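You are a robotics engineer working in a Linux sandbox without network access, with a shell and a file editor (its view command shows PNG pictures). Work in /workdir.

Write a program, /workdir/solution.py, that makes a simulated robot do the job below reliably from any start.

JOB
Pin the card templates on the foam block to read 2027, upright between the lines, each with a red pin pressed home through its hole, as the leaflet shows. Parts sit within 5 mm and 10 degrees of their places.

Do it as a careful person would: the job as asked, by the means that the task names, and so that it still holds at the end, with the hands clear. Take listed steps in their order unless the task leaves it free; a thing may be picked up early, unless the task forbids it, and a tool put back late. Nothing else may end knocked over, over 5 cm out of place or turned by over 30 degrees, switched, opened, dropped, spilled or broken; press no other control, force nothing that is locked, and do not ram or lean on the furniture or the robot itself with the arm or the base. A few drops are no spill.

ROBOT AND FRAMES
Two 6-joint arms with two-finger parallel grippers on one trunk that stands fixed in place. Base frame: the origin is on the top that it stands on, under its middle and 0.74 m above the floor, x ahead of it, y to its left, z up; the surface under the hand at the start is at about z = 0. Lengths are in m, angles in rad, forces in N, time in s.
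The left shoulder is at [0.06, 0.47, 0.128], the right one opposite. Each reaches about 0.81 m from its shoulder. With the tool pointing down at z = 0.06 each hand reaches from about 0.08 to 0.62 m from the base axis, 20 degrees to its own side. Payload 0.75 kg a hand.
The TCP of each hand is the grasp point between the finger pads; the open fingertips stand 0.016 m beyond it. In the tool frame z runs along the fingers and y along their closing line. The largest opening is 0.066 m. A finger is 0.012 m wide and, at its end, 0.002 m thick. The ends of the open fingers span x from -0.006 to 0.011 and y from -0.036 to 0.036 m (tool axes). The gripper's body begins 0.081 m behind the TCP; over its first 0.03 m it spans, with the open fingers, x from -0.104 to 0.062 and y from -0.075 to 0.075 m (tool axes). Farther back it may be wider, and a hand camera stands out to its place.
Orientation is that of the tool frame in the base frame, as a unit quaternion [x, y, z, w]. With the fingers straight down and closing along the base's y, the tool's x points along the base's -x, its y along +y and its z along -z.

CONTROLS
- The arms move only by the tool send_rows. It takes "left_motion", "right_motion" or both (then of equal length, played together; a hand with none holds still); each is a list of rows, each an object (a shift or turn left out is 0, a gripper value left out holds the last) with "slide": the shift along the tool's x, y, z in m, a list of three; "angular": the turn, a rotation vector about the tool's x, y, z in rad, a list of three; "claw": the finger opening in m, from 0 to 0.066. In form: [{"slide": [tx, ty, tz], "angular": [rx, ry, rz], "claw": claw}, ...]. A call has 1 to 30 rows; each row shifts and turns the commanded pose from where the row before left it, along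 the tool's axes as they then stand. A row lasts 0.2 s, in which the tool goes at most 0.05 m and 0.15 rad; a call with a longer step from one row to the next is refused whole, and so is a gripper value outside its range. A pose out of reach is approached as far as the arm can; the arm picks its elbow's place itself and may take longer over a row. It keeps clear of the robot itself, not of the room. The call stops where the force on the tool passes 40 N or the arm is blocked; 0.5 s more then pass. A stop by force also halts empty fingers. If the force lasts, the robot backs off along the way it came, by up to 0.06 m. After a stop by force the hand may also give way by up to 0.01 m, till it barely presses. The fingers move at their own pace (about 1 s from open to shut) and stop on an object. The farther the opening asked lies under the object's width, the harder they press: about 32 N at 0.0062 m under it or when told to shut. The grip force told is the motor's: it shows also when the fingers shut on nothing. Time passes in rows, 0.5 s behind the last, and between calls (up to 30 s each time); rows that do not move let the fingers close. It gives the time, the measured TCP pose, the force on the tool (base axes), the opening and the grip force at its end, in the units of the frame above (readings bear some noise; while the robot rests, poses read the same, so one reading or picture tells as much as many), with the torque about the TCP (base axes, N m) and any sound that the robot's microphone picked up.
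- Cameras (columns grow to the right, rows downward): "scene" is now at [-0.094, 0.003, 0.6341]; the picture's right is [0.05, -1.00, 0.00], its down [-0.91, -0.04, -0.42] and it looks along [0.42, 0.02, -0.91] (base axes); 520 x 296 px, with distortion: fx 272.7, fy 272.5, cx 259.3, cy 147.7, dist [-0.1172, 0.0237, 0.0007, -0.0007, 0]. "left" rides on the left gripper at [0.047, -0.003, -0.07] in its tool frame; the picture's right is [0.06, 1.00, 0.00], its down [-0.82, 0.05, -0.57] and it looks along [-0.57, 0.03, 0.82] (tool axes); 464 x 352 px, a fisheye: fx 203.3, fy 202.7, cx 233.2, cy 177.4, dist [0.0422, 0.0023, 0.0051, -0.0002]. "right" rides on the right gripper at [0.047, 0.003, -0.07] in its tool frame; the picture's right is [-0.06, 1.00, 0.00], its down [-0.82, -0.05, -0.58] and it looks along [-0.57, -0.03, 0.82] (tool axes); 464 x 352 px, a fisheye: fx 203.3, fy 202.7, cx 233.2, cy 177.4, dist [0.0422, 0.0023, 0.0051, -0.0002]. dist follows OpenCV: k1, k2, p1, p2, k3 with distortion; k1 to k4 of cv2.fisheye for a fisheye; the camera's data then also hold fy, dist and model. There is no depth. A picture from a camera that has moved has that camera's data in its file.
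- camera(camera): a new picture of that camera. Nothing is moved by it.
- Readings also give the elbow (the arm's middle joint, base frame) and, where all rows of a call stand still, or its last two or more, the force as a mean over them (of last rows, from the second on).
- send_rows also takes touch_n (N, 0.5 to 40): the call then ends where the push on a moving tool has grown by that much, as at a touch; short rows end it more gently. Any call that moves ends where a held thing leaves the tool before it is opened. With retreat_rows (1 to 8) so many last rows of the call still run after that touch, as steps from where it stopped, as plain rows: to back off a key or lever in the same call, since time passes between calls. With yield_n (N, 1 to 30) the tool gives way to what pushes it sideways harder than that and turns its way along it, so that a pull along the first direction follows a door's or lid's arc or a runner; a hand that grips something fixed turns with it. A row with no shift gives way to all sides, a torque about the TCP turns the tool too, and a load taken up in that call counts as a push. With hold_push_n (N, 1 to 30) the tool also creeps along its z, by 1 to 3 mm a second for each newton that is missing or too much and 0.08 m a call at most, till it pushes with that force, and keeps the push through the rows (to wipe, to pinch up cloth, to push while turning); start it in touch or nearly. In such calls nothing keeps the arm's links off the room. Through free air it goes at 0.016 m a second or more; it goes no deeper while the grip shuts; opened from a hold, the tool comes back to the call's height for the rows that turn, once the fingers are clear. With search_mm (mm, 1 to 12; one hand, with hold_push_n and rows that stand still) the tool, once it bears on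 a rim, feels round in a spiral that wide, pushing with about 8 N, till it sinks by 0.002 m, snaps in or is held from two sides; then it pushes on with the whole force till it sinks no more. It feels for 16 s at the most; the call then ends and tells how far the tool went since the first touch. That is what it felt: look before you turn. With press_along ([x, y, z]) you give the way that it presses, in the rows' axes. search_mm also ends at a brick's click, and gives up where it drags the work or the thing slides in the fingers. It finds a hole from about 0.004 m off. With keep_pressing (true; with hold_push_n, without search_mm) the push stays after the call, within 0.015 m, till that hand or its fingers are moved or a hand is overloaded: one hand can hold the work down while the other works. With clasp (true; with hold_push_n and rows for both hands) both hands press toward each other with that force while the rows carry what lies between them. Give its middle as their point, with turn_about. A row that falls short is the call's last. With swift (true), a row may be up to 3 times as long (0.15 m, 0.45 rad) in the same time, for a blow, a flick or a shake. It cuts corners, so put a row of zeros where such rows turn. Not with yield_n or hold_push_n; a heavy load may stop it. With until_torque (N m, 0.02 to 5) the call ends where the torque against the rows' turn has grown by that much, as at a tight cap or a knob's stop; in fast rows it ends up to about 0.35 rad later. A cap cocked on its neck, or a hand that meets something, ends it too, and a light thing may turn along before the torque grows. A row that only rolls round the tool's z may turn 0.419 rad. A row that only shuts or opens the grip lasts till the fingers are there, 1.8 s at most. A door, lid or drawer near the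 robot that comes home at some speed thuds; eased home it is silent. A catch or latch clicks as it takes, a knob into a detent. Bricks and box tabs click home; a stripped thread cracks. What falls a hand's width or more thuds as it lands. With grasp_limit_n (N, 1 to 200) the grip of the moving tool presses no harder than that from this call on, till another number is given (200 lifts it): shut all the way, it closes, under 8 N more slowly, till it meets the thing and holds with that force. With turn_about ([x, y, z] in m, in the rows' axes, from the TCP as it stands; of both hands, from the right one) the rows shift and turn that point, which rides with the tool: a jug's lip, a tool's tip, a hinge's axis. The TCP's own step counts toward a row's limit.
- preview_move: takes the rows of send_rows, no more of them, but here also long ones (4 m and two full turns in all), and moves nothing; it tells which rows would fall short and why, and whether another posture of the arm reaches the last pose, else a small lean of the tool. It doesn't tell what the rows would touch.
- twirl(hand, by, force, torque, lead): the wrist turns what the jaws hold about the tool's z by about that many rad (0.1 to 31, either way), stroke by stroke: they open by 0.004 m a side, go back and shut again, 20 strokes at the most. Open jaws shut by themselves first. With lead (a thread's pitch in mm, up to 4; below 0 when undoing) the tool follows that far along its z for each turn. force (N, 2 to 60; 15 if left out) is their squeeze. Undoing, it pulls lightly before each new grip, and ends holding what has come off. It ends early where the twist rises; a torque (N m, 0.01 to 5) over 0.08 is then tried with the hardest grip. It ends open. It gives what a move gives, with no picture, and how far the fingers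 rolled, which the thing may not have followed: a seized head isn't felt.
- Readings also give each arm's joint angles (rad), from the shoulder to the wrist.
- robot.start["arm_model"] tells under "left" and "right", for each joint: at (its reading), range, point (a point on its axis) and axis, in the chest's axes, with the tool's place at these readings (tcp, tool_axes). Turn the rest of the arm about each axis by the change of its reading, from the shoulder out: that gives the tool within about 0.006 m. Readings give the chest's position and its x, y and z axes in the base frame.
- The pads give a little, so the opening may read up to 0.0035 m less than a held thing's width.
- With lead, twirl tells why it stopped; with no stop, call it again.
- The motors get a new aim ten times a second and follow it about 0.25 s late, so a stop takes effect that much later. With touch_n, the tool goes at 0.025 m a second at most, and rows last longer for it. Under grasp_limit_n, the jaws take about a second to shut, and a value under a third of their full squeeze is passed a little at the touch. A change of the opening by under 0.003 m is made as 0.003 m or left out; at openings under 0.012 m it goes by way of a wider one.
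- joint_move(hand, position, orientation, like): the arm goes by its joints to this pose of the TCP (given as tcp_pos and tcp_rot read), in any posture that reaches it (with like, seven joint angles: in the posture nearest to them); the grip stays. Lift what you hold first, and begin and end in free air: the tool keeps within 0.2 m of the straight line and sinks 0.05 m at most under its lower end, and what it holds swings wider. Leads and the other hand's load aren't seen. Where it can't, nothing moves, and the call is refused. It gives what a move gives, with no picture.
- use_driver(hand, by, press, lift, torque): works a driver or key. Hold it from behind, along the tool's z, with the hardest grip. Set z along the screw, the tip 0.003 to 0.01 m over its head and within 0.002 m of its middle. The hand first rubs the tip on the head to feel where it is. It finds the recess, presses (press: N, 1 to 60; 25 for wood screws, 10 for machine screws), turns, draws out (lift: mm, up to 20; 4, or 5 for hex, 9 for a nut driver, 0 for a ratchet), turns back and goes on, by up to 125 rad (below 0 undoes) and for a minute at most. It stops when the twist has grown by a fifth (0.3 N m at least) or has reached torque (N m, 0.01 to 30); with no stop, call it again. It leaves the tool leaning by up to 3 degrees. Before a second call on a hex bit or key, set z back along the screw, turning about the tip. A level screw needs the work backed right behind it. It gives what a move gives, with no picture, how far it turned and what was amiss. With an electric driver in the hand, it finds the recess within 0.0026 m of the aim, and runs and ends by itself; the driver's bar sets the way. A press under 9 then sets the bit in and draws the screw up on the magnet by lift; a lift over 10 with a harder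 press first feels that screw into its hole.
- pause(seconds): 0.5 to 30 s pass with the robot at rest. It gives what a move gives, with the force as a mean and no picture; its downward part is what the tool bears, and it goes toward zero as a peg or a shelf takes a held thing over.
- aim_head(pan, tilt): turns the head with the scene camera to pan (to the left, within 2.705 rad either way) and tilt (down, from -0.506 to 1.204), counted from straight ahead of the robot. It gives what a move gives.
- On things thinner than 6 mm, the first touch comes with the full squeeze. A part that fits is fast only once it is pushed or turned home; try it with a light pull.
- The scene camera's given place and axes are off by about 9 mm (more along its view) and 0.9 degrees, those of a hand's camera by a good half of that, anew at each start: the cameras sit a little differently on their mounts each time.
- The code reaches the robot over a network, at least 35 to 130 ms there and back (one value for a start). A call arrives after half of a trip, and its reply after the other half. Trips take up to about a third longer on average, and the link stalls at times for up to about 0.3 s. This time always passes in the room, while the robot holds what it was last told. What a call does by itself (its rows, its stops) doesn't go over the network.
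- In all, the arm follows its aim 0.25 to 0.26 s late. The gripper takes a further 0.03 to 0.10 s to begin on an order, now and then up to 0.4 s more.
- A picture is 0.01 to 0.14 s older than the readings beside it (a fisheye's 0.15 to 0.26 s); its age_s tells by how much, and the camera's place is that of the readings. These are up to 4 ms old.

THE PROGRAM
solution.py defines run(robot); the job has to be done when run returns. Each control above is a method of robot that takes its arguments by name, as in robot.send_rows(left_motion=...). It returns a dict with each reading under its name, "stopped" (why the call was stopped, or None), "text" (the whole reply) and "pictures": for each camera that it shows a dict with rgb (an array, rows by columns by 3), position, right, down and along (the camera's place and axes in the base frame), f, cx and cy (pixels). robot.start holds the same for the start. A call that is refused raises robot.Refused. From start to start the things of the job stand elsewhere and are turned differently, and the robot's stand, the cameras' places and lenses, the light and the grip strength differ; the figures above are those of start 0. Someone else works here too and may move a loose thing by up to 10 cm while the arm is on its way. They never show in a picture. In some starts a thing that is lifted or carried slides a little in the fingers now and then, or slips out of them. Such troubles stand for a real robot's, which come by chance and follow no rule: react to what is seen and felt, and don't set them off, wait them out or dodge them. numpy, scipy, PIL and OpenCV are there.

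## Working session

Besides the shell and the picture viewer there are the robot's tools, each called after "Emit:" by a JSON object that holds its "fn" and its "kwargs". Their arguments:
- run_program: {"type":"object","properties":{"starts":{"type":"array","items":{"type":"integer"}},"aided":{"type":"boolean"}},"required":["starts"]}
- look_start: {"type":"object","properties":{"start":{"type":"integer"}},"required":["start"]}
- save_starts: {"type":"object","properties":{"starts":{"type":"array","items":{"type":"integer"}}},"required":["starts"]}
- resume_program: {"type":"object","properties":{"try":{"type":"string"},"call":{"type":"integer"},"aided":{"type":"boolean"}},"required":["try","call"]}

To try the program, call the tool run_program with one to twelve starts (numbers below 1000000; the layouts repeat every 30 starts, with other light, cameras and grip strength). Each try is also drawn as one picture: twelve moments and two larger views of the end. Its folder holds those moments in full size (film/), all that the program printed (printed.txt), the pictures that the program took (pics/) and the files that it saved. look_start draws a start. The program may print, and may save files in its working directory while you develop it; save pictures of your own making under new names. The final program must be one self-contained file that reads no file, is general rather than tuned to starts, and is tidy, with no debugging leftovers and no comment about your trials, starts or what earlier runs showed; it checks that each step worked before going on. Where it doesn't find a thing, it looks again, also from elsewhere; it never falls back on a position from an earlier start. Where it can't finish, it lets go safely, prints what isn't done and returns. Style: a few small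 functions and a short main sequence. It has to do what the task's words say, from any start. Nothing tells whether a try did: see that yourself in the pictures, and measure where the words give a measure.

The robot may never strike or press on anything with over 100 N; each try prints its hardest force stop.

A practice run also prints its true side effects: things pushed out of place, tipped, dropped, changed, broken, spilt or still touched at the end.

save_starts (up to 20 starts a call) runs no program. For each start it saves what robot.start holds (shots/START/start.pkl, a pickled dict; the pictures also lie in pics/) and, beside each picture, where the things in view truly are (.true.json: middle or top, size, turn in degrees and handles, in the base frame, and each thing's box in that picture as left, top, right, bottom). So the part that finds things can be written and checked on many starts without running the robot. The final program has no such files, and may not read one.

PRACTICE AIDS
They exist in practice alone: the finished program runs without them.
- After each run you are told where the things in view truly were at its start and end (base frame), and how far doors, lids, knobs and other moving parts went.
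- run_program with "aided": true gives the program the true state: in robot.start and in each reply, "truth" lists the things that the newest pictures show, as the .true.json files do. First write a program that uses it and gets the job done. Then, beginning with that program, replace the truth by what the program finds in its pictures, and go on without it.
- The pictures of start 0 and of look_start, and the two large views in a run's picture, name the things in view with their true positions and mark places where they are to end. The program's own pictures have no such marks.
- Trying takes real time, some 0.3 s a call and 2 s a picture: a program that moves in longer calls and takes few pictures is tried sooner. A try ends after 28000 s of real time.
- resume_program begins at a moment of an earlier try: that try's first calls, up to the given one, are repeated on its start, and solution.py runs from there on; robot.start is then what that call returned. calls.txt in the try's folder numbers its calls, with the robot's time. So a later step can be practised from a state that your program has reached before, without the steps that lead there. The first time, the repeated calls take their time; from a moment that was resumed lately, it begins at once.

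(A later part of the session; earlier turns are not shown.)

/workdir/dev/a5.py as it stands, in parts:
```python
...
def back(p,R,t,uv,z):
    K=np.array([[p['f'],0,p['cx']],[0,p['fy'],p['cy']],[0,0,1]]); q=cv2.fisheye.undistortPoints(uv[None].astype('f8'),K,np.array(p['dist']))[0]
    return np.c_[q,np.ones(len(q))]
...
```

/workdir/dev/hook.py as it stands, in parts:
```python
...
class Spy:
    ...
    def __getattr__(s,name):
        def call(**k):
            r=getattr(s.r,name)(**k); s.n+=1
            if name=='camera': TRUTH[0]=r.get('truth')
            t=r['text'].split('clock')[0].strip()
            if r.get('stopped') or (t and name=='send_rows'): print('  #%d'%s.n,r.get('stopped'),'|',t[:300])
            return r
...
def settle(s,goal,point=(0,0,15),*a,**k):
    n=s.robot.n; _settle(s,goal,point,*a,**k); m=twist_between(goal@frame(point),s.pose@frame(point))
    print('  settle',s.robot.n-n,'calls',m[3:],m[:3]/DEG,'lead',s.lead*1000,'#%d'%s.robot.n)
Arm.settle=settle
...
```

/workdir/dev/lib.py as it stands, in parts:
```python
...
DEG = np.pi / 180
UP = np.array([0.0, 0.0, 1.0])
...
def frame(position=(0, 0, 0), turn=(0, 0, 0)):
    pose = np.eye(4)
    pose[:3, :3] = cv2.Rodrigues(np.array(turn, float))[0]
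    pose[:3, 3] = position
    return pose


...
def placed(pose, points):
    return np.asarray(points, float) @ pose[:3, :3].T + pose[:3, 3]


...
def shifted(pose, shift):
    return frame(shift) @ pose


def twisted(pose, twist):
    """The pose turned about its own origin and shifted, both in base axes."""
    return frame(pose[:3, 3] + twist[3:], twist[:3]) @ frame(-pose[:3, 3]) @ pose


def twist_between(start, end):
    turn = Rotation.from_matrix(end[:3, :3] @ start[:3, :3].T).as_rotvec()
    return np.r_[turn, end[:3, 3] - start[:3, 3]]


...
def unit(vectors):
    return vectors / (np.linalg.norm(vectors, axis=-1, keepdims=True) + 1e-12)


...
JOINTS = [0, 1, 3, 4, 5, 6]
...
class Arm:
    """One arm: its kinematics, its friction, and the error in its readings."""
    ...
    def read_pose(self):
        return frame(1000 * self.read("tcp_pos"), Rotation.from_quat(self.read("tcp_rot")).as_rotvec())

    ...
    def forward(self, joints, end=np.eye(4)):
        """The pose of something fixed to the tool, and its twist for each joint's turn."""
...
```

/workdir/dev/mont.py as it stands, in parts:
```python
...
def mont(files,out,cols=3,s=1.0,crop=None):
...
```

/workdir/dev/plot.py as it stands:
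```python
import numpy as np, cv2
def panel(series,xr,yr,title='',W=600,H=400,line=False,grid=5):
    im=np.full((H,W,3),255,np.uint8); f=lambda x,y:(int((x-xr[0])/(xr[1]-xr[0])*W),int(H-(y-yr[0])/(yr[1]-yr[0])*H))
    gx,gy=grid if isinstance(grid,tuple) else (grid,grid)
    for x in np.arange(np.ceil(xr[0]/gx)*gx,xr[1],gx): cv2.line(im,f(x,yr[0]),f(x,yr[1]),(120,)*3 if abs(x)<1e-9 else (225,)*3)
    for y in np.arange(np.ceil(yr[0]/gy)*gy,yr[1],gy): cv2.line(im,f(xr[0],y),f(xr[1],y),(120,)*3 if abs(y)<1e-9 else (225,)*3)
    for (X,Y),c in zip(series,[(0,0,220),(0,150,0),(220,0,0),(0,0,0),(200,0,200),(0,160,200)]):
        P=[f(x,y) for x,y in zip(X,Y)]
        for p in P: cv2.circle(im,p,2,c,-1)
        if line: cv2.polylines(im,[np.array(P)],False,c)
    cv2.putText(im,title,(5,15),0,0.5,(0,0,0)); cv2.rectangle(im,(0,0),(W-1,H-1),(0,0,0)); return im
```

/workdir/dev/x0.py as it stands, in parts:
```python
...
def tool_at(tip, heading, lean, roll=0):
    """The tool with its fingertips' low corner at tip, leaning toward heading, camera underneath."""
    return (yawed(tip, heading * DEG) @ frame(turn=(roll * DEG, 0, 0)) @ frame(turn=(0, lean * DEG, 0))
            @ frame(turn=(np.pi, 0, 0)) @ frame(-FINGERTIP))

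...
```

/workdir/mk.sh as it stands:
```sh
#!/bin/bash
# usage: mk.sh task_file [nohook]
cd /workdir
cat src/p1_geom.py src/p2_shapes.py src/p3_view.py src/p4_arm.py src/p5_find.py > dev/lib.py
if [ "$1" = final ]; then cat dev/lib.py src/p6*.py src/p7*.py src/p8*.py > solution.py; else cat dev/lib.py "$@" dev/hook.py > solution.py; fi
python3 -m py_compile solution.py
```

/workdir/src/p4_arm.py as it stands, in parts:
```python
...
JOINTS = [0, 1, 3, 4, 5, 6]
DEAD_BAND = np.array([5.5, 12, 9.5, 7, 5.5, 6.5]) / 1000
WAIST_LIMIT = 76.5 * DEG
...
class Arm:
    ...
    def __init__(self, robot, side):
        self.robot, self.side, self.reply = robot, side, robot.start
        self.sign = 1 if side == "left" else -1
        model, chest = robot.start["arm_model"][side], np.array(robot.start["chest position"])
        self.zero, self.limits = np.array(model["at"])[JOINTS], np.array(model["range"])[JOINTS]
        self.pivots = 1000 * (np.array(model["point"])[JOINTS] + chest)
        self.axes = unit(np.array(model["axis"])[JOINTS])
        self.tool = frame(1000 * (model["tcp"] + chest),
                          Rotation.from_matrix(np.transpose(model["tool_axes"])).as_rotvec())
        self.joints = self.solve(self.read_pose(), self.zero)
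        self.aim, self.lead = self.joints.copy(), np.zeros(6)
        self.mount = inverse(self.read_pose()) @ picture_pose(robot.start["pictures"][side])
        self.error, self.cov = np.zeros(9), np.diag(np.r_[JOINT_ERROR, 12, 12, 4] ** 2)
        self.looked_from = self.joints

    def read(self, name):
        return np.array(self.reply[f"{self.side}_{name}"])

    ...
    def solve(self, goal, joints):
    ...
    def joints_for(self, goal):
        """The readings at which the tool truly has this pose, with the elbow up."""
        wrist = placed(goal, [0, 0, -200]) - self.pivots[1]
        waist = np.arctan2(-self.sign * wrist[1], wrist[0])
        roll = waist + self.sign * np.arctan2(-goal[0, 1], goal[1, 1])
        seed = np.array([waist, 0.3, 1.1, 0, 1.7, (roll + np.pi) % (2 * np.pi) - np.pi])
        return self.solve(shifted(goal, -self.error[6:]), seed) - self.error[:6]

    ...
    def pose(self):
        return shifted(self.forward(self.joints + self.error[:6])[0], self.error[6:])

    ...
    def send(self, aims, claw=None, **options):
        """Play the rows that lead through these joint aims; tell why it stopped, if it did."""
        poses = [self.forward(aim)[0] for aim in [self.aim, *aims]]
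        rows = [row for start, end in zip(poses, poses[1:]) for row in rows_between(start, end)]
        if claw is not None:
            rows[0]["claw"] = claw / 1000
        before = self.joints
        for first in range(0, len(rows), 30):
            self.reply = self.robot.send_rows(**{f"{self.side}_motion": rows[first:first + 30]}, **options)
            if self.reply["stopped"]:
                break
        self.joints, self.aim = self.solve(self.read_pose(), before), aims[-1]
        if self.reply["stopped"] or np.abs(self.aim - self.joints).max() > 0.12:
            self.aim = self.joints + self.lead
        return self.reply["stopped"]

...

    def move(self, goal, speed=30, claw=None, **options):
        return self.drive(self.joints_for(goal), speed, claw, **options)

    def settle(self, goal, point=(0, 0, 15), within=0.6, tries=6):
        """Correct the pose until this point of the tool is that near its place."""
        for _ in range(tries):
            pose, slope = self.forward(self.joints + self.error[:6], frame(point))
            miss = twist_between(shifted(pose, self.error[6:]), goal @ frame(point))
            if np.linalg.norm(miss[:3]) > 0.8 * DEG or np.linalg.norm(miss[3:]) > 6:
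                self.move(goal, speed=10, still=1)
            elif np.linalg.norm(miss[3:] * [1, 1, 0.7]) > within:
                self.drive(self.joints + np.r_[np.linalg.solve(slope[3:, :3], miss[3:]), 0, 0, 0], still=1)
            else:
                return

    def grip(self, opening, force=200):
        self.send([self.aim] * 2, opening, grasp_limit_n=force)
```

View /workdir/v/a.png

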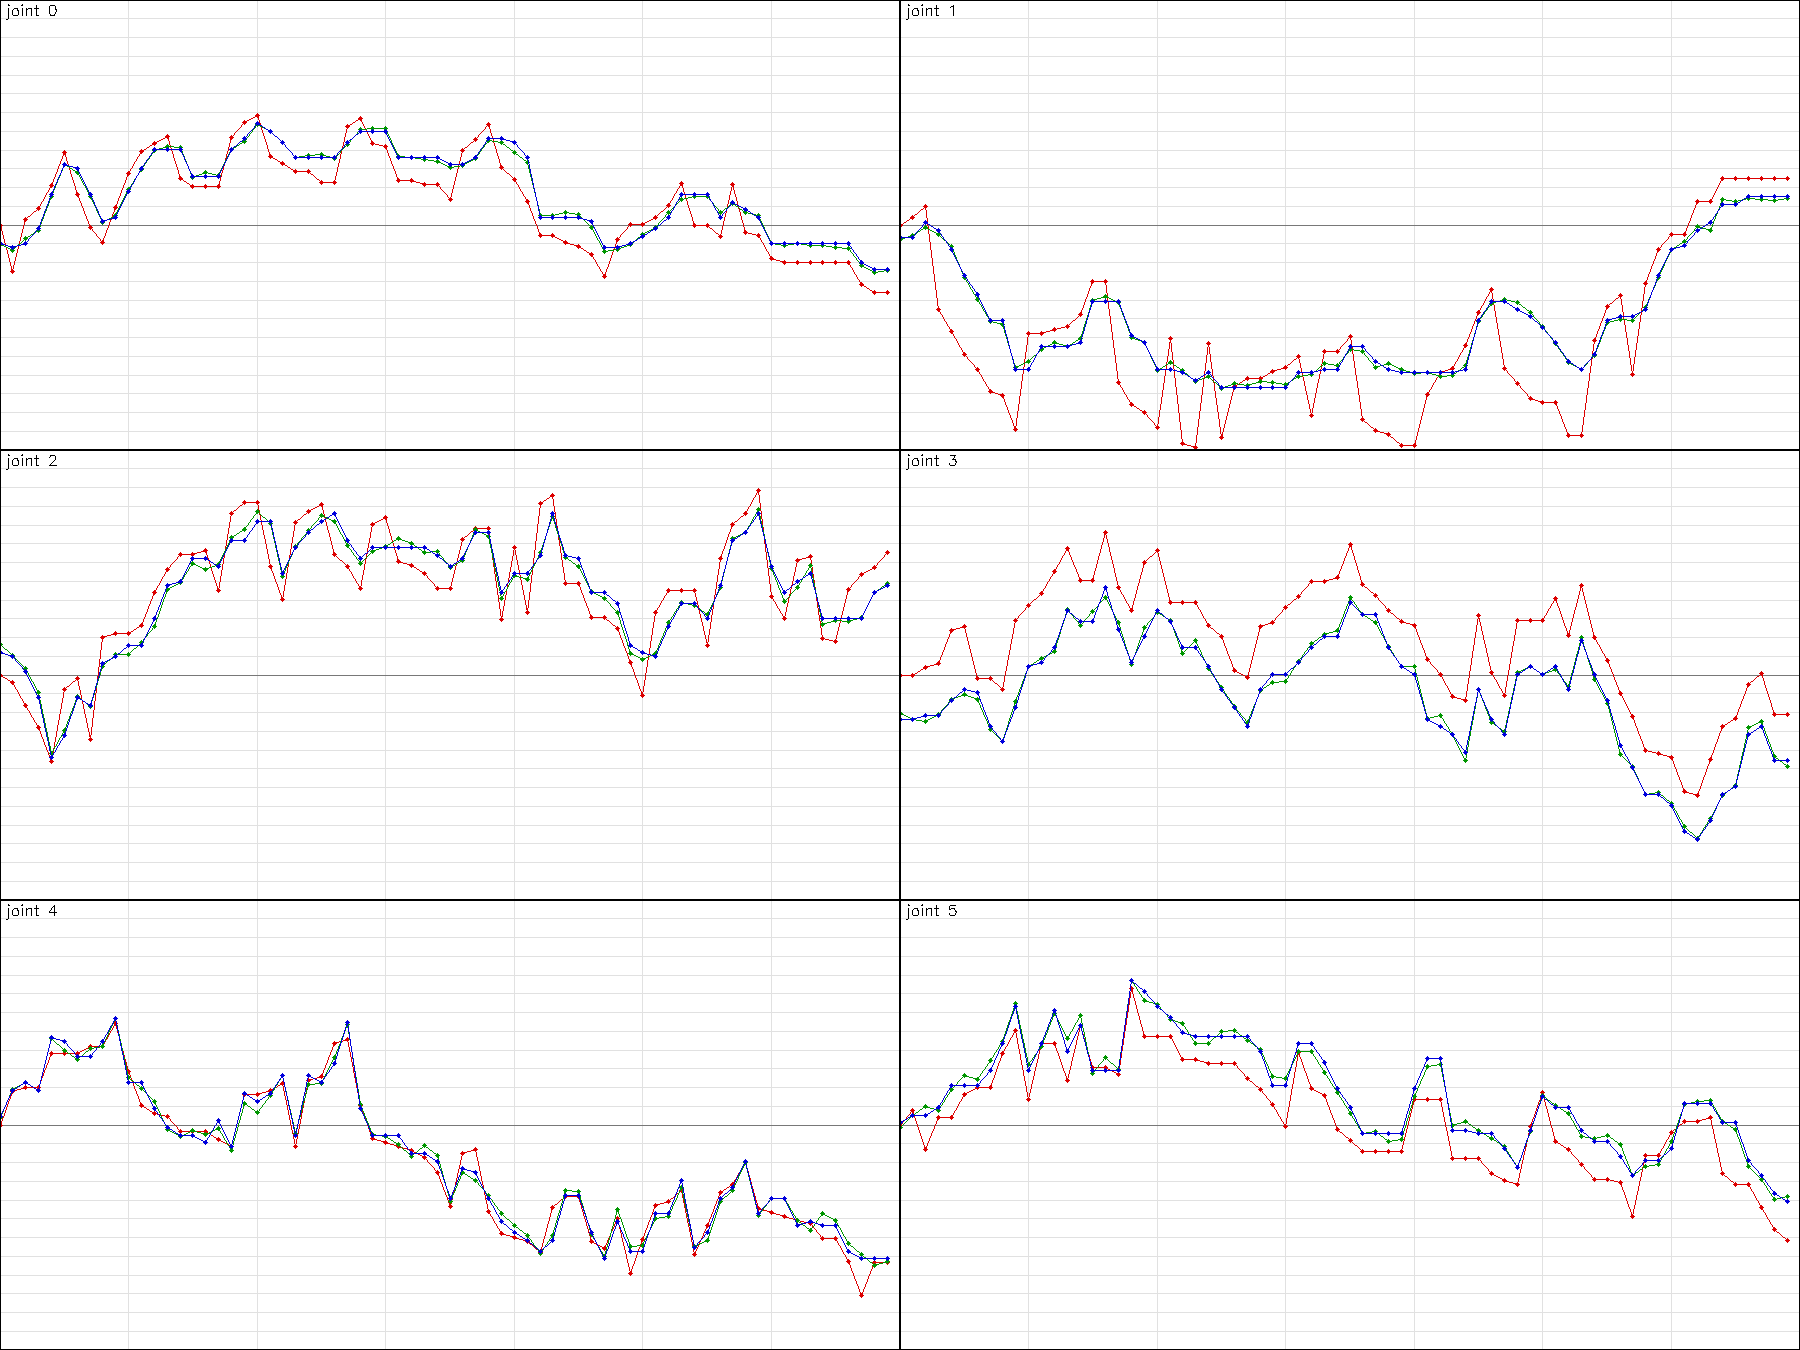

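```bash
cd /workdir; python3 - <<'E'
import pickle,numpy as np,sys,glob; sys.path.insert(0,'dev')
from lib import *
from plot import panel; from mont import mont
np.set_printoptions(precision=2,suppress=True,linewidth=200)
class R: start=pickle.load(open('shots/1/start.pkl','rb'))
arm=Arm(R,'right')
D=pickle.load(open('runs/014_start1/D.pkl','rb'))
a0,a1,v0,v1,j0,j1,st=[np.array(x) for x in zip(*D)]
J=arm.forward(v1.mean(0))[1]; print(J)
lag=(a1-v1)*1000; d=(v1-v0)*1000; step=(a1-a0)*1000
tw=step@J.T; tw[:,3:]/=1000
res=np.full_like(lag,np.nan)
for j in range(6):
    m=np.abs(d[:,j])>(2.5 if j<3 else 0); X=np.c_[np.ones(m.sum()),np.sign(d[m,j]),tw[m]]
    c=np.linalg.lstsq(X,lag[m,j],rcond=None)[0]; c2=np.linalg.lstsq(X[:,:2],lag[m,j],rcond=None)[0]; res[m,j]=lag[m,j]-X[:,:2]@c2
    print(j,c,res[m,j].std(),(lag[m,j]-X@c).std())
m=~np.isnan(res).any(1); E=res[m]@J.T; E[:,3:]/=1000; print(m.sum(),E.std(0)); print(np.c_[E,tw[m],st[m]*1.][:30])
E
```

```text
[[   0.     -0.95   -0.95    0.29   -0.78   -0.35]
 [   0.      0.31    0.31    0.91    0.4     0.36]
 [   1.      0.      0.     -0.28    0.48   -0.87]
 [-503.56   -0.52  -79.31 -137.35 -103.87    0.03]
 [  69.18   -1.6  -245.73   70.92 -168.41    0.09]
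 [   0.   -500.47 -333.93   85.17  -27.34    0.03]]
0 [-1.73  4.49  0.01 -0.09 -0.05 -0.28 -0.01 -0.12] 1.8379913606311993 1.6928302695749426
1 [-7.48 11.19 -0.06  0.    0.03  0.02  0.08  0.06] 2.259775785659476 2.1698459775299983
2 [ 0.55  4.91  0.16  0.01 -0.1  -0.18 -0.62 -0.3 ] 3.507050946346445 3.268890338037516
3 [14.12 -0.27  0.25  0.27  0.05  0.12 -0.32 -0.28] 3.3432159844947416 2.916367367121728
4 [-0.14 -1.   -0.34  0.12  0.24  0.46  0.2   0.71] 3.7461332868188406 3.0796802804075902
5 [-5.49 -0.3  -0.47 -0.21 -0.33 -0.51  0.83  0.71] 4.331963752348466 3.3707404445794285
26 [3.83 2.43 3.14 0.6  0.9  1.23]
[[  5.67  -0.04  -0.69  -0.01   0.09   1.11   9.92   7.22   7.78  -4.48   1.76   6.53   1.  ]
 [ -1.45   3.01  -0.05  -0.65  -0.85  -0.53 -14.29   7.08   3.52  -6.18  -3.99  -3.29   3.  ]
 [  3.66  -1.33   1.25   0.86   0.65   0.95  19.56  -6.01  -8.04   5.61   3.03   8.35   1.  ]
 [  3.42   1.2   -4.96  -0.48   1.37   0.75   0.76   5.05 -12.06  -2.66   1.65  -0.17   0.  ]
 [ -1.99  -4.43  -1.29  -0.89   0.92   0.16  -4.61  -1.26   7.75   1.    -0.15  -4.5    1.  ]
 [ -2.11   2.82  -1.66  -0.17  -0.11  -0.36 -21.98   6.36  -6.25  -7.09  -4.19  -4.25   1.  ]
 [ -3.12   2.34   2.99   0.05   0.03  -0.56   4.69   1.51   1.15  -1.42   0.36   2.26   1.  ]
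 [ -1.36  -4.69   0.65  -0.51   0.36  -0.95  -5.32  -0.85 -10.2    1.15  -2.31  -5.88   1.  ]
 [  3.28  -1.71   0.97   0.39   0.51   0.62   9.1  -21.17   0.04   5.07   3.    -0.98   3.  ]
 [ -3.25   1.63   2.1    0.14  -1.22  -0.41  -0.13 -10.23   8.02  -0.73  -2.12   1.63   0.  ]
 [  2.39  -0.51  -4.3   -0.83   1.29   0.69  21.3   -6.57 -11.39   5.49   6.58   7.32   3.  ]
 [ -2.24   1.9   -1.04  -0.15  -0.41  -0.29  -7.73   7.88  -2.8    1.38  -2.14  -0.57   1.  ]
 [ -6.36  -4.07   5.57  -1.32   0.07  -1.76 -30.34  -7.39  18.15  -4.14  -5.99  -5.27   0.  ]
 [  4.97   0.97   0.31   0.07   1.62   0.57  29.45 -15.13  16.08  -1.1    4.87  10.57   0.  ]
 [ -0.65   0.6   -1.61   0.42   0.42  -0.56 -10.7   16.87  -7.45  -0.86  -2.53   1.21   3.  ]
 [  2.81   2.96  -6.69   0.54  -0.39  -0.37  -1.92  -2.11 -26.49   8.98  -4.23  -2.51   0.  ]
 [  1.02  -1.64  -0.46  -1.18   1.07  -0.17   6.4  -11.95   3.28   5.98   0.43  -0.6    3.  ]
 [ -8.27   3.6   -5.79  -0.49  -2.69  -4.26  -1.29  16.27 -20.37   0.58   1.3   -2.82   3.  ]
 [  2.81   0.11  -5.6    1.04  -0.22   0.99  15.58  -2.5  -24.94  10.56   3.67   7.08   1.  ]
 [  4.44   0.95   1.58   0.45  -0.38   2.48  41.47 -17.02  10.95   2.54   1.64  18.08   1.  ]
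 [ -5.51  -1.38   0.3   -0.44   0.08   0.31  -5.02   8.73 -24.37   4.12  -0.41   0.26   3.  ]
 [  7.05  -0.59  -7.46   0.87   0.83   2.04  31.    -6.85 -14.38   6.16   5.31  11.71   1.  ]
 [ -3.7   -0.46   2.55  -0.02  -0.71  -0.58 -33.18  13.99   7.48  -4.72  -5.83 -11.11   1.  ]
 [ -0.7    3.76  -0.67   0.33  -0.34   0.23 -13.2   11.9   10.77  -6.61  -1.46  -3.07   1.  ]
 [ -0.82   2.49  -3.5    0.04  -0.46   0.1   12.6   -2.88 -13.5    2.46  -2.66   9.86   3.  ]
 [  1.98  -3.32  -2.02   0.23  -0.57   0.6   -0.24  -2.18  -4.57   3.61   0.42  -0.84   1.  ]]
```

```bash
cd /workdir; python3 - <<'E'
s=open('src/p4_arm.py').read()
s=s.replace("DEAD_BAND = np.array([5.5, 12, 9.5, 7, 5.5, 6.5]) / 1000","DEAD_BAND = np.array([4.5, 10.5, 5.0, 1.0, 0.7, 1.5]) / 1000\nNIMBLE = [1, 3, 4]")
s=s.replace("self.aim, self.lead = self.joints.copy(), np.zeros(6)","self.aim, self.heading = self.joints, np.zeros(6)")
old=s[s.index('        if self.reply["stopped"] or np.abs'):s.index("    def move(self")]
s=s.replace(old,'''        if self.reply["stopped"] or "short by" in self.reply["text"]:
            self.aim, self.heading = self.joints, np.zeros(6)
            return self.reply["stopped"] or "out of reach"

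    def drive(self, way, speed=30, claw=None, still=1, **options):
        """Turn the joints by this much, first taking up the friction of those that turn back."""
        span = twist_between(self.forward(self.joints)[0], self.forward(self.joints + way)[0])
        count = int(max(np.linalg.norm(span[3:]), 320 * np.linalg.norm(way)) / speed) + 1
        start = self.aim + (np.sign(way) - self.heading) * DEAD_BAND
        self.heading = np.sign(way)
        aims = [start + way * (i + 1) / count for i in range(count)]
        return self.send(aims + aims[-1:] * still, claw, **options)

''')
s=s.replace("self.drive(self.joints_for(goal), speed","self.drive(self.joints_for(goal) - self.joints, speed")
old=s[s.index("    def settle("):s.index("    def grip(")]
s=s.replace(old,'''    def nudge(self, point, shift, **options):
        """Shift a point of the tool a little, by the shoulder and the nearly frictionless wrist."""
        way = np.zeros(6)
        way[NIMBLE] = np.linalg.solve(self.forward(self.joints, frame(point))[1][3:, NIMBLE], shift)
        way[1] = way[1] if abs(way[1]) > 0.0015 else 1e-9 * self.heading[1]
        return self.drive(way, 5, **options)

    def settle(self, goal, point=(0, 0, 15), within=0.5, tries=6):
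        """Correct the pose until this point of the tool is that near its place."""
        for _ in range(tries):
            miss = twist_between(self.pose @ frame(point), goal @ frame(point))
            if np.linalg.norm(miss[:3]) > 1.5 * DEG or np.linalg.norm(miss[3:]) > 7:
                self.move(goal, speed=10)
            elif np.linalg.norm(miss[3:] * [1, 1, 0.5]) > within:
                self.nudge(point, miss[3:])
            else:
                return

''')
open('src/p4_arm.py','w').write(s)
s=open('dev/hook.py').read()
s=s.replace(",'lead',s.lead*1000,",",").replace("""t=r['text'].split('clock')[0].strip()""","""t=' '.join(l for l in r['text'].split('\\n') if not re.match(r"(clock|chest|head pan|(left|right)_|(left|right) joints allow)",l)).strip()""").replace("import pickle,","import re, pickle,")
open('dev/hook.py','w').write(s)
E
cat > dev/x2.py <<'E'
def run(robot):
    left, right = Arm(robot, 'left'), Arm(robot, 'right'); arm=right
    left.move(shifted(left.pose, (-80, 230, 0)), speed=40)
    rng=np.random.default_rng(1); P=np.array([10,0,32.])
    def miss(g): return twist_between(g@frame(P),arm.pose@frame(P))
    for i in range(12):
        g=tool_at((135+rng.uniform(-5,5),rng.uniform(-90,50),125),-45,30)
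        arm.move(shifted(g,UP*25)); out=str(miss(shifted(g,UP*25))[3:])
        arm.move(shifted(g,UP*6),10); out+=str(miss(shifted(g,UP*6))[3:])+' N'
        g=shifted(g,np.r_[rng.normal(0,1,2),0])
        for h in (2,2,2,0,-3):
            arm.nudge(P,-miss(shifted(g,UP*h))[3:]); out+=str(miss(shifted(g,UP*h))[3:])
        print(out,miss(g)[:3]/DEG)
E
./mk.sh dev/x0.py dev/x2.py
```

```text
(no output)
```

Emit:
{"fn": "run_program", "kwargs": {"starts": [1], "aided": true}}

```text
start 1: the program ran to its end; ended at 105 s after 85 calls; force stops 0; side effects: none; picture: runs/015_start1/film.png
truly, at the start (base frame, m): punched card two middle [0.245, 0.182, 0.019], turned -90.0 degrees; punched card nought middle [0.141, 0.182, 0.019], turned -90.0 degrees; punched card two middle [0.141, 0.258, 0.019], turned -90.0 degrees; punched card seven middle [0.245, 0.258, 0.019], turned -90.0 degrees; red push pin middle [0.153, -0.186, 0.029], turned -90.0 degrees; red push pin middle [0.153, -0.214, 0.029], turned -90.0 degrees; red push pin middle [0.153, -0.242, 0.029], turned -90.0 degrees; red push pin middle [0.153, -0.27, 0.029], turned -90.0 degrees; template leaflet middle [0.465, 0.002, 0.133], turned -93.0 degrees; template work board middle [0.193, 0.0, 0.014], turned -90.0 degrees; ruled foam block middle [0.131, 0.0, 0.032], turned -90.0 degrees
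truly, at the end (base frame, m): punched card two middle [0.245, 0.182, 0.019], turned -90.0 degrees; punched card nought middle [0.141, 0.182, 0.019], turned -90.0 degrees; punched card two middle [0.141, 0.258, 0.019], turned -90.0 degrees; punched card seven middle [0.245, 0.258, 0.019], turned -90.0 degrees; red push pin middle [0.153, -0.186, 0.029], turned -90.0 degrees; red push pin middle [0.153, -0.214, 0.029], turned -90.0 degrees; red push pin middle [0.153, -0.242, 0.029], turned -90.0 degrees; red push pin middle [0.153, -0.27, 0.029], turned -90.0 degrees; ruled foam block middle [0.131, 0.0, 0.032], turned -90.0 degrees; template work board middle [0.193, 0.0, 0.014], turned -90.0 degrees; template leaflet middle [0.465, 0.002, 0.133], turned -93.0 degrees
[ 1.5 -0.9 -5. ][0.4 0.9 1.4] N[-0.2  0.6  0.9][-0.3  0.6 -0.2][-1.  -1.4 -1.6][ 0.5 -1.  -0.8][-0.2  1.2  1.1] [-0.9  0.1  0.3]
[2.2 0.8 1.1][-0.4 -1.6  0.9] N[-1.2  0.2 -0.4][ 0.6 -0.3  0.8][ 0.   0.  -1.2][0.  0.  0.7][-0.  -0.1  0.2] [-0.9  0.3 -0.5]
[-0.3  0.7  1.1][-0.2 -0.4 -0.4] N[ 0.1 -0.7 -0.6][ 0.6  0.2 -1.2][-1.   0.4  1.2][ 0.5  0.6 -0.1][ 0.2 -1.1 -0.9] [-1.1  0.6 -0.1]
[-1.5 -1.4 -2.7][1.1 2.2 2.6] N[0.1 0.6 0.5][0.1 0.6 0.3][-0.2 -0.7 -0.2][-0.3 -0.5  1. ][0.3 0.2 1.5] [-1.   0.4 -0. ]
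[-1.7  0.5 -2.2][ 0.8 -0.9  1.3] N[-0.1  0.1 -0.8][-0.3  0.1  0.7][-0.3  0.1  0.8][-0.2  0.1 -0.8][0.3 0.4 0.3] [-0.6  0.6  0.1]
[ 0.1 -0.3 -0.7][ 0.2 -0.5  0.9] N[0.1 1.  0.4][ 0.   0.7 -0.1][ 0.2  0.5 -0.3][-0.5 -1.5 -0.5][-0.7 -0.1  1. ] [-0.6  0.4 -0.4]
[ 1.7 -1.9 -4.4][0.9 2.1 3.3] N[0.2 0.3 0.6][0.1 0.1 0.3][ 0.1 -0.   0.1][0.1 0.1 0.9][-1.4 -1.1 -2.3] [-1.6  0.8  0.3]
[ 0.7 -2.  -1.7][0.9 1.2 1. ] N[-0.1  1.   1.5][-0.1  0.9  0.3][ 0.2  0.2 -0.8][ 0.2 -0.2  0.8][-1.1 -1.5 -3.1] [-1.3  0.6 -0. ]
[-1.9  0.8  0.9][ 0.1 -0.4  1.5] N[-0.7 -1.9 -2.5][ 0.7  0.1 -2. ][-1.1  1.   1.6][-0.4  0.8  2.9][ 1.3 -0.1 -0.7] [-0.7 -0.2  0. ]
[0.1 1.2 0.7][ 0.  -2.2 -0.1] N[-0.   0.6  1. ][-0.8 -0.2 -1.5][ 0.3 -1.3 -0.5][ 0.2 -0.2  1.2][ 0.6  0.2 -0.9] [-0.9  0.9 -0.4]
[ 0.4 -0.8 -2.6][1.3 1.8 3.5] N[0.9 0.3 0.2][-0.3 -0.6 -1.7][-0.2 -0.1 -0. ][-0.3  0.2  2.1][-0.2  0.2  1. ] [-1.3  0.6 -0. ]
[-0.7  0.8 -1. ][ 0.6 -0.3  1.3] N[-0.3  1.2  0.6][-0.4  0.7 -0.4][ 0.9 -1.4 -1.5][-0.3 -0.5  0.2][0.3 0.7 1.9] [-0.5  0.2 -0.1]
cpu 0 views 0
```

```bash
cd /workdir; sed -n 5,62p runs/010_start1/printed.txt | cut -c1-70 | paste - - 
```

```text
4 2 [ 0  1 -4  0  2 -2] [ 3.3 -2.9 -2.5]	4 4 [ 0  1 -6  0  7 -2] [ 2.9 -3.1 -1.9]
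4 6 [ 0  3 -7  3  9 -3] [ 2.4 -3.  -1.6]	4 8 [ 0  3 -7  3  9 -5] [ 2.  -2.7 -1.5]
4 10 [ 0  3 -7  3  9 -5] [ 2.  -2.6 -1.5]	4 12 [ 0  3 -7  3 17 -5] [ 1.  -4.1 -2. ]
4 14 [ 0  3 -9  3 17 -5] [ 1.  -4.  -1.9]	4 12 [ 1  3 -9  3 17 -5] [ 1.  -3.9 -1.9]
4 10 [ 1  3 -9  3 17 -5] [ 1.  -3.9 -1.8]	4 8 [ 1  3 -9  3 17 -5] [ 1.  -3.7 -1.8]
4 6 [  1   3 -11   3  12  -5] [ 1.6 -2.8 -1.4]	4 4 [  1   3 -11   3   7  -7] [ 2.  -1.9 -1.3]
4 2 [  1   3 -11   3   7  -7] [ 2.  -1.8 -1.3]	4 0 [  1   3 -11   3   7  -7] [ 2.  -1.7 -1.3]
4 -2 [  1   5 -11   3   9  -7] [ 1.9 -1.8 -1.2]	4 -4 [  1   5 -11   3   9  -7] [ 1.9 -1.7 -1.1]
4 -6 [  1   5 -13   5  -2  -9] [ 3.   0.2 -0.8]	4 -8 [  1   5 -13   5  -2  -9] [ 2.8  0.2 -0.8]
4 -10 [  1   5 -13   5   0  -9] [ 2.7  0.1 -0.8]	4 -12 [  1   5 -13   5   0  -9] [ 2.7  0.1 -0.8]
4 -14 [  1   5 -13   1  -2  -9] [ 3.3  0.1 -1. ]	4 -12 [  1   5 -13   1  -2  -9] [ 3.5  0.4 -1. ]
4 -10 [  1   5 -13   1  -2  -9] [ 3.5  0.4 -1. ]	4 -8 [  1   5 -13   1  -2  -9] [ 3.4  0.4 -1. ]
4 -6 [  1   5 -13   1   3  -7] [ 2.7 -0.5 -1.1]	4 -4 [  1   5 -13   5   2  -9] [ 2.4 -0.3 -1. ]
4 -2 [  1   5 -13   5   0  -9] [ 2.5 -0.2 -1.1]	4 0 [  1   5 -13   5   5  -9] [ 2.1 -0.7 -1.1]
2 3 [  1   5 -13   5   3  -9] [ 2.1 -0.7 -1.2]	2 6 [  1   5 -11   5   3  -9] [ 2.1 -0.8 -1.3]
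2 9 [ 1  5 -7  5  2 -9] [ 2.  -1.6 -2.6]	2 12 [ 1  5 -4  5  2 -9] [ 1.6 -2.2 -4. ]
2 15 [ 1  5  0  5  2 -9] [ 1.2 -3.3 -5.4]	2 18 [ 1  5  3  5  2 -9] [ 0.9 -4.1 -5.9]
2 21 [ 1  5  3  5  2 -9] [ 0.9 -4.2 -6. ]	2 18 [ 1  5  3  5  2 -9] [ 0.8 -4.3 -6.2]
2 15 [ 1  5  3  5  3 -9] [ 0.6 -4.6 -6.3]	2 12 [ 1  5  3  0  7 -7] [ 0.9 -5.2 -6.8]
2 9 [ 1  7  1  0  7 -7] [ 1.1 -4.9 -6.4]	2 6 [ 1  7  1  5  7 -7] [ 0.6 -4.6 -6. ]
2 3 [ 1  7 -7  5 10 -7] [ 0.7 -3.1 -3.8]	2 0 [  1   7 -11   5  12  -7] [ 1.1 -2.5 -2.7]
2 -3 [  1   7 -11   5   7  -7] [ 1.5 -1.6 -2.5]	2 -6 [  1   7 -13   3   7  -7] [ 2.  -1.2 -1.9]
2 -9 [  1   7 -18   1  10  -7] [ 1.9 -0.3 -0.3]	2 -12 [  1   7 -18   5   9  -9] [ 1.7  0.3 -0.1]
2 -15 [  1   7 -21   5   7  -9] [2.3 1.1 0.8]	2 -18 [  3   7 -27   3  10  -9] [2.6 1.9 2.3]
2 -21 [  3   7 -27   3   9  -9] [2.9 2.3 2.5]	2 -18 [  3   7 -27   3   5  -9] [3.2 3.  2.5]
2 -15 [  3   7 -28   3   7  -9] [2.8 2.8 2.6]	2 -12 [  3   7 -28   5   5  -9] [3.  3.3 2.7]
2 -9 [  3   7 -27   5   5  -9] [2.8 3.1 2.6]	2 -6 [  3   7 -25   5   5  -9] [2.6 2.4 1.8]
2 -3 [  3   7 -25   5   5  -9] [2.5 2.3 1.6]	2 0 [  3   7 -18   5   5  -9] [ 2.1  0.5 -0.3]
Traceback (most recent call last):	  File "<frozen runpy>", line 203, in _run_module_as_main
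```

```bash
cd /workdir; cat > dev/x2.py <<'E'
def run(robot):
    left, right = Arm(robot, 'left'), Arm(robot, 'right'); arm=right
    left.move(shifted(left.pose, (-80, 230, 0)), speed=40)
    g=tool_at((135,30,150),-45,30); D={}
    def series(name,tw,n,rows=1,still=1,**k):
        arm.move(shifted(g,UP*25)); 
        arm.send([arm.solve(twisted(arm.forward(arm.aim)[0],np.r_[0,0,0,0,0,-25]),arm.aim)]*2)
        D[name]=[]
        for i in range(n):
            p=arm.forward(arm.aim)[0]; a=[arm.solve(twisted(p,np.array(tw)*(j+1)/rows),arm.aim) for j in range(rows)]
            arm.send(a+a[-1:]*still,**k); D[name].append((arm.aim,arm.joints,arm.read('joint angles')[JOINTS],twist_between(arm.forward(arm.aim)[0],arm.read_pose())))
    series('zero',np.zeros(6),15)
    series('roll',np.r_[g[:3,2]*0.001,0,0,0],30)
    series('z.5',[0,0,0,0,0,-.5],30)
    series('z.5touch',[0,0,0,0,0,-.5],30,touch_n=30)
    series('z2',[0,0,0,0,0,-2],20)
    series('z2slow',[0,0,0,0,0,-2],20,rows=5,still=2)
    pickle.dump(D,open('D.pkl','wb'))
E
./mk.sh dev/x0.py dev/x2.py
```

```text
(no output)
```

Emit:
{"fn": "run_program", "kwargs": {"starts": [1], "aided": true}}

```text
start 1: the program ran to its end; ended at 184 s after 158 calls; force stops 0; side effects: none; picture: runs/016_start1/film.png
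truly, at the start (base frame, m): punched card two middle [0.245, 0.182, 0.019], turned -90.0 degrees; punched card nought middle [0.141, 0.182, 0.019], turned -90.0 degrees; punched card two middle [0.141, 0.258, 0.019], turned -90.0 degrees; punched card seven middle [0.245, 0.258, 0.019], turned -90.0 degrees; red push pin middle [0.153, -0.186, 0.029], turned -90.0 degrees; red push pin middle [0.153, -0.214, 0.029], turned -90.0 degrees; red push pin middle [0.153, -0.242, 0.029], turned -90.0 degrees; red push pin middle [0.153, -0.27, 0.029], turned -90.0 degrees; template leaflet middle [0.465, 0.002, 0.133], turned -93.0 degrees; template work board middle [0.193, 0.0, 0.014], turned -90.0 degrees; ruled foam block middle [0.131, 0.0, 0.032], turned -90.0 degrees
truly, at the end (base frame, m): punched card two middle [0.245, 0.182, 0.019], turned -90.0 degrees; punched card nought middle [0.141, 0.182, 0.019], turned -90.0 degrees; punched card two middle [0.141, 0.258, 0.019], turned -90.0 degrees; punched card seven middle [0.245, 0.258, 0.019], turned -90.0 degrees; red push pin middle [0.153, -0.186, 0.029], turned -90.0 degrees; red push pin middle [0.153, -0.214, 0.029], turned -90.0 degrees; red push pin middle [0.153, -0.242, 0.029], turned -90.0 degrees; red push pin middle [0.153, -0.27, 0.029], turned -90.0 degrees; ruled foam block middle [0.131, 0.0, 0.032], turned -90.0 degrees; template work board middle [0.193, 0.0, 0.014], turned -90.0 degrees; template leaflet middle [0.465, 0.002, 0.133], turned -93.0 degrees
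cpu 1 views 0
```

```bash
cd /workdir; python3 - <<'E'
import pickle,numpy as np,sys,glob; sys.path.insert(0,'dev')
from plot import panel; from mont import mont
np.set_printoptions(precision=2,suppress=True,linewidth=200)
D=pickle.load(open(sorted(glob.glob('runs/*'))[-1]+'/D.pkl','rb')); P=[]
for k,v in D.items():
    a,q,j,e=[np.array(x) for x in zip(*v)]; n=np.arange(len(a)); y=(q-a)*1000; y-=y.mean(0)
    P.append(panel([(n,y[:,i]+25-10*i) for i in range(6)],(0,30),(-35,35),k+' joints-aim',line=True,H=380))
    e=e-e.mean(0); e[:,:3]*=1000; e[:,3:]*=5
    P.append(panel([(n,e[:,i]+25-10*i) for i in range(6)],(0,30),(-35,35),k+' twist (mrad, 0.2mm)',line=True,H=380)); print(k,e.std(0)/[1,1,1,5,5,5])
mont(P,'v/a.png',4,0.8)
E
```

```text
zero [1.14 1.3  0.72 0.2  0.14 0.86]
roll [1.22 0.83 2.5  0.37 0.27 0.15]
z.5 [1.32 0.53 1.58 0.42 0.52 0.46]
z.5touch [2.73 1.2  1.24 0.4  0.4  1.4 ]
z2 [1.07 0.69 1.75 0.42 0.45 0.75]
z2slow [3.12 1.1  1.09 0.43 0.47 2.64]
```

View /workdir/v/a.png

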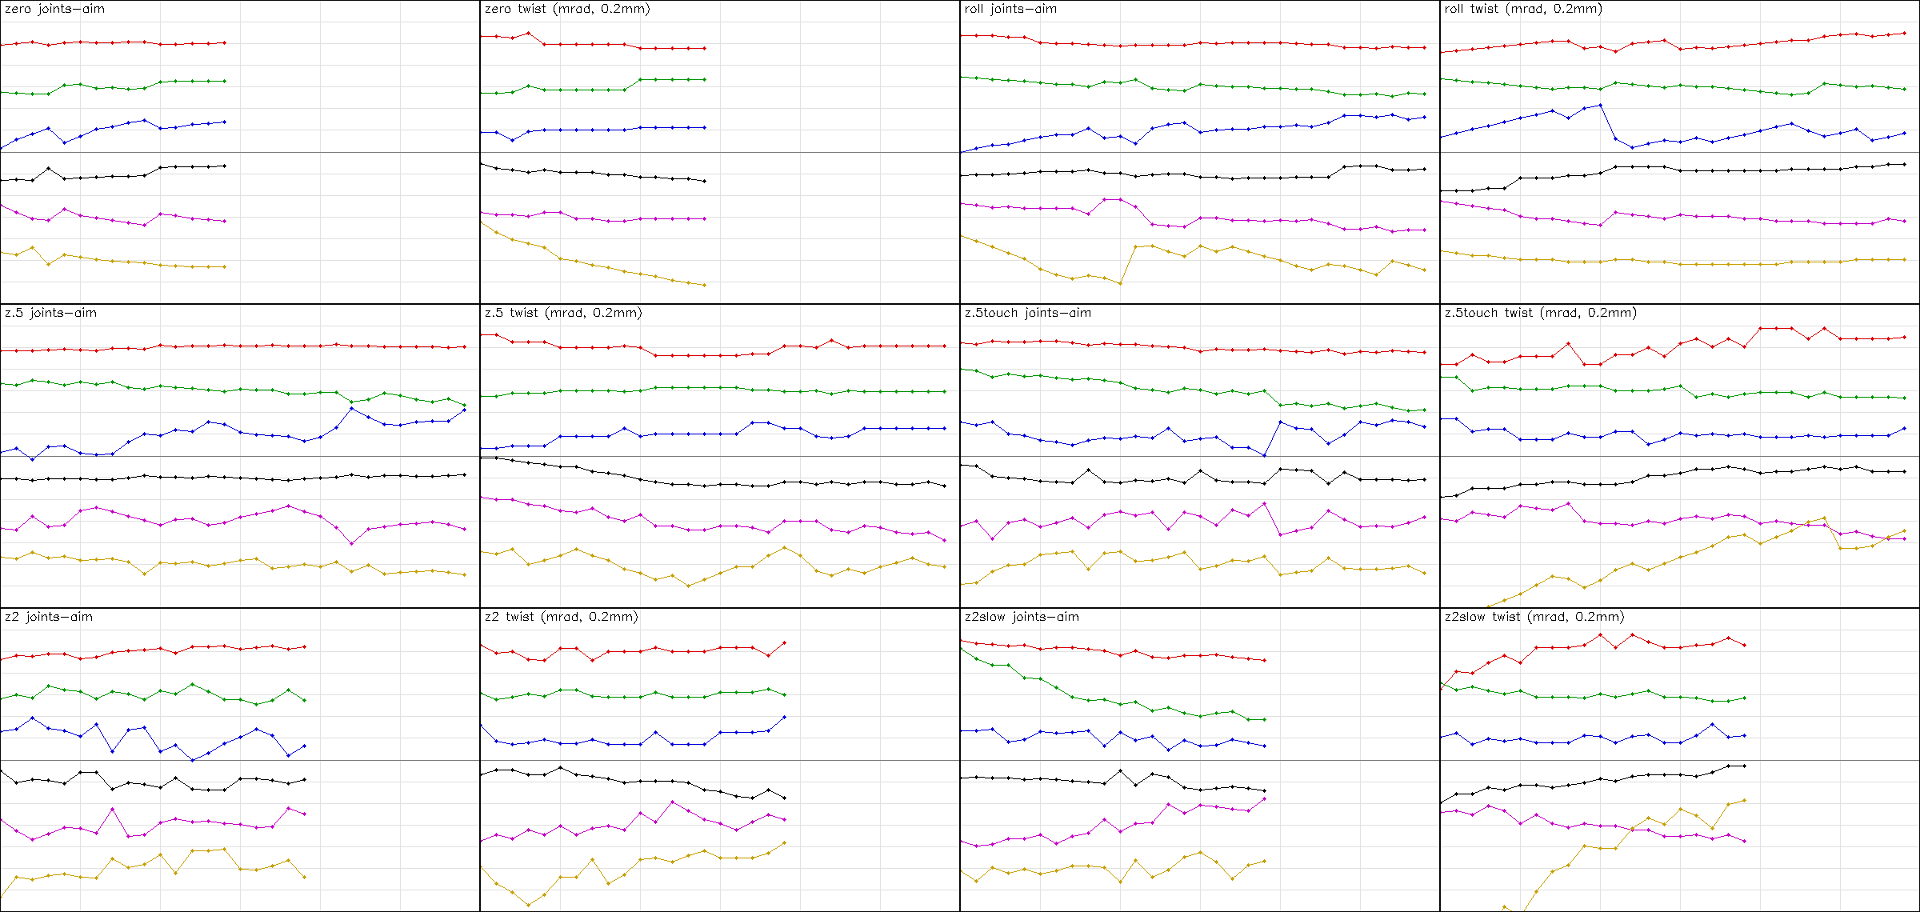

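```bash
cd /workdir; cat > dev/x2.py <<'E'
def run(robot):
    left, right = Arm(robot, 'left'), Arm(robot, 'right'); arm=right
    left.move(shifted(left.pose, (-80, 230, 0)), speed=40)
    rng=np.random.default_rng(1); P=np.array([10,0,32.])
    def miss(g): return twist_between(g@frame(P),arm.pose@frame(P))
    def slide(sh,step,still):
        p=arm.forward(arm.aim)[0]; n=int(np.linalg.norm(sh)/step)+1
        a=[arm.solve(shifted(p,sh*(j+1)/n),arm.aim) for j in range(n)]; arm.send(a+a[-1:]*still)
    for slant,step,still in((0.3,1.0,0),(0.3,3,0),(0.15,1.0,1)):
      E=[]
      for i in range(8):
        g=tool_at((135+rng.uniform(-5,5),rng.uniform(-90,50),75+40),-45,30)
        r=placed(g,[0,0,-200])-arm.pivots[1]; r[2]=0; r=unit(r); u=UP+slant*(r+np.cross(UP,r))
        arm.move(shifted(g,u*40)); slide(u*-20,4,0)
        g=shifted(g,np.r_[rng.normal(0,1,2),0]); out=str(miss(shifted(g,u*20))[3:]); e=[]
        for h in (12,7,4,2,0,-2):
            t=shifted(g,u*h); slide(-miss(t)[3:],step,still); m=miss(t)[3:]; e.append(m); out+=str(m)
        if i<3: print(out,miss(g)[:3]/DEG)
        E.append(e)
      print('rms',np.sqrt(np.mean(np.square(E),0)).round(2).tolist())
E
./mk.sh dev/x0.py dev/x2.py
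```

```text
(no output)
```

Emit:
{"fn": "run_program", "kwargs": {"starts": [1], "aided": true}}

```text
start 1: the program ran to its end; ended at 298 s after 193 calls; force stops 0; side effects: none; picture: runs/017_start1/film.png
truly, at the start (base frame, m): punched card two middle [0.245, 0.182, 0.019], turned -90.0 degrees; punched card nought middle [0.141, 0.182, 0.019], turned -90.0 degrees; punched card two middle [0.141, 0.258, 0.019], turned -90.0 degrees; punched card seven middle [0.245, 0.258, 0.019], turned -90.0 degrees; red push pin middle [0.153, -0.186, 0.029], turned -90.0 degrees; red push pin middle [0.153, -0.214, 0.029], turned -90.0 degrees; red push pin middle [0.153, -0.242, 0.029], turned -90.0 degrees; red push pin middle [0.153, -0.27, 0.029], turned -90.0 degrees; template leaflet middle [0.465, 0.002, 0.133], turned -93.0 degrees; template work board middle [0.193, 0.0, 0.014], turned -90.0 degrees; ruled foam block middle [0.131, 0.0, 0.032], turned -90.0 degrees
truly, at the end (base frame, m): punched card two middle [0.245, 0.182, 0.019], turned -90.0 degrees; punched card nought middle [0.141, 0.182, 0.019], turned -90.0 degrees; punched card two middle [0.141, 0.258, 0.019], turned -90.0 degrees; punched card seven middle [0.245, 0.258, 0.019], turned -90.0 degrees; red push pin middle [0.153, -0.186, 0.029], turned -90.0 degrees; red push pin middle [0.153, -0.214, 0.029], turned -90.0 degrees; red push pin middle [0.153, -0.242, 0.029], turned -90.0 degrees; red push pin middle [0.153, -0.27, 0.029], turned -90.0 degrees; ruled foam block middle [0.131, 0.0, 0.032], turned -90.0 degrees; template work board middle [0.193, 0.0, 0.014], turned -90.0 degrees; template leaflet middle [0.465, 0.002, 0.133], turned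 -93.0 degrees
[-3.4  4.6 -6.6][-0.3  0.5 -6.8][ 0.6 -0.5  0.4][-0.1 -0.5  0.9][0.1 0.4 1.6][-0.6 -0.1 -1. ][ 0.7 -0.6 -0.2] [-1.2 -0.4  0.6]
[ 3.1 -3.7  6.9][ 2.  -1.1  5.6][0.9 0.4 2.6][-0.2  0.5  1.4][-0.6  1.   0.4][-2.1 -0.8 -2.2][ 0.6 -0.7 -0.5] [ 1.5 -0.6 -0.5]
[-0.3  1.  -4.6][ 0.2 -0.1 -1.2][-0.8  0.1  0.2][ 0.2 -0.   0.6][-0.3 -0.6  0.5][0.9 0.2 1.4][ 0.5 -0.4  0.7] [-0.3  0.4 -0.2]
rms [[1.46, 0.52, 4.95], [0.65, 0.56, 1.83], [0.27, 0.42, 0.93], [0.32, 0.55, 1.03], [0.98, 0.51, 1.25], [0.84, 0.49, 0.8]]
[ 1.9 -2.9  3.6][0.9 1.1 5.6][-0.4 -1.2 -1.2][ 0.4 -0.2  1.1][-0.2  0.6  0.5][ 0.2 -0.1  0. ][-0.6 -0.6 -0.6] [ 0.9  0.  -0.3]
[-3.9  1.2 -3.8][-0.1 -0.8 -0.5][ 0.3 -0.1  1.4][0.5 0.  0.9][0.3 0.  0.2][-0.2  0.6  1. ][-0.1 -0.2  0. ] [0.  0.3 0.7]
[ 0.5  0.3 -7.9][ 0.8  0.7 -2.9][-0.9 -0.6 -4.1][-0.8  0.4 -1.2][0.7 0.5 0.4][-0.1 -0.7 -0.2][0.5 0.3 1.5] [-1.4  0.3 -0. ]
rms [[0.96, 0.67, 5.55], [0.62, 0.57, 2.67], [0.65, 0.34, 1.02], [0.61, 0.42, 0.52], [0.62, 0.87, 1.18], [0.43, 0.53, 1.34]]
[-0.9  1.5 -5.4][-2.5  0.6 -1.8][ 0.9 -0.3  0.9][0.8 0.1 1.5][ 0.9  0.5 -0.7][ 0.4 -0.2 -0.7][-0.   0.1 -0.2] [-0.7  0.4  0.6]
[-0.  -2.  -0.9][-0.8 -1.4  1.3][-0.7  0.8  0.9][ 0.4 -0.1 -1.4][ 0.1  0.1 -0.5][-0.1  0.4  0.3][-0.3  0.1  0.7] [-0.3 -0.3  0.3]
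[ 1.5 -4.   3. ][2.3 0.6 4.9][ 1.2 -0.9  0. ][ 1.3  0.7 -0.9][ 0.5 -0.6 -2. ][ 0.3 -0.3 -0.2][0.2 0.5 1.2] [ 0.8  0.4 -1. ]
rms [[2.06, 0.87, 3.27], [1.01, 0.63, 1.31], [0.75, 0.5, 1.32], [0.64, 0.43, 1.01], [0.71, 0.37, 0.96], [0.58, 0.45, 0.77]]
cpu 2 views 0
```

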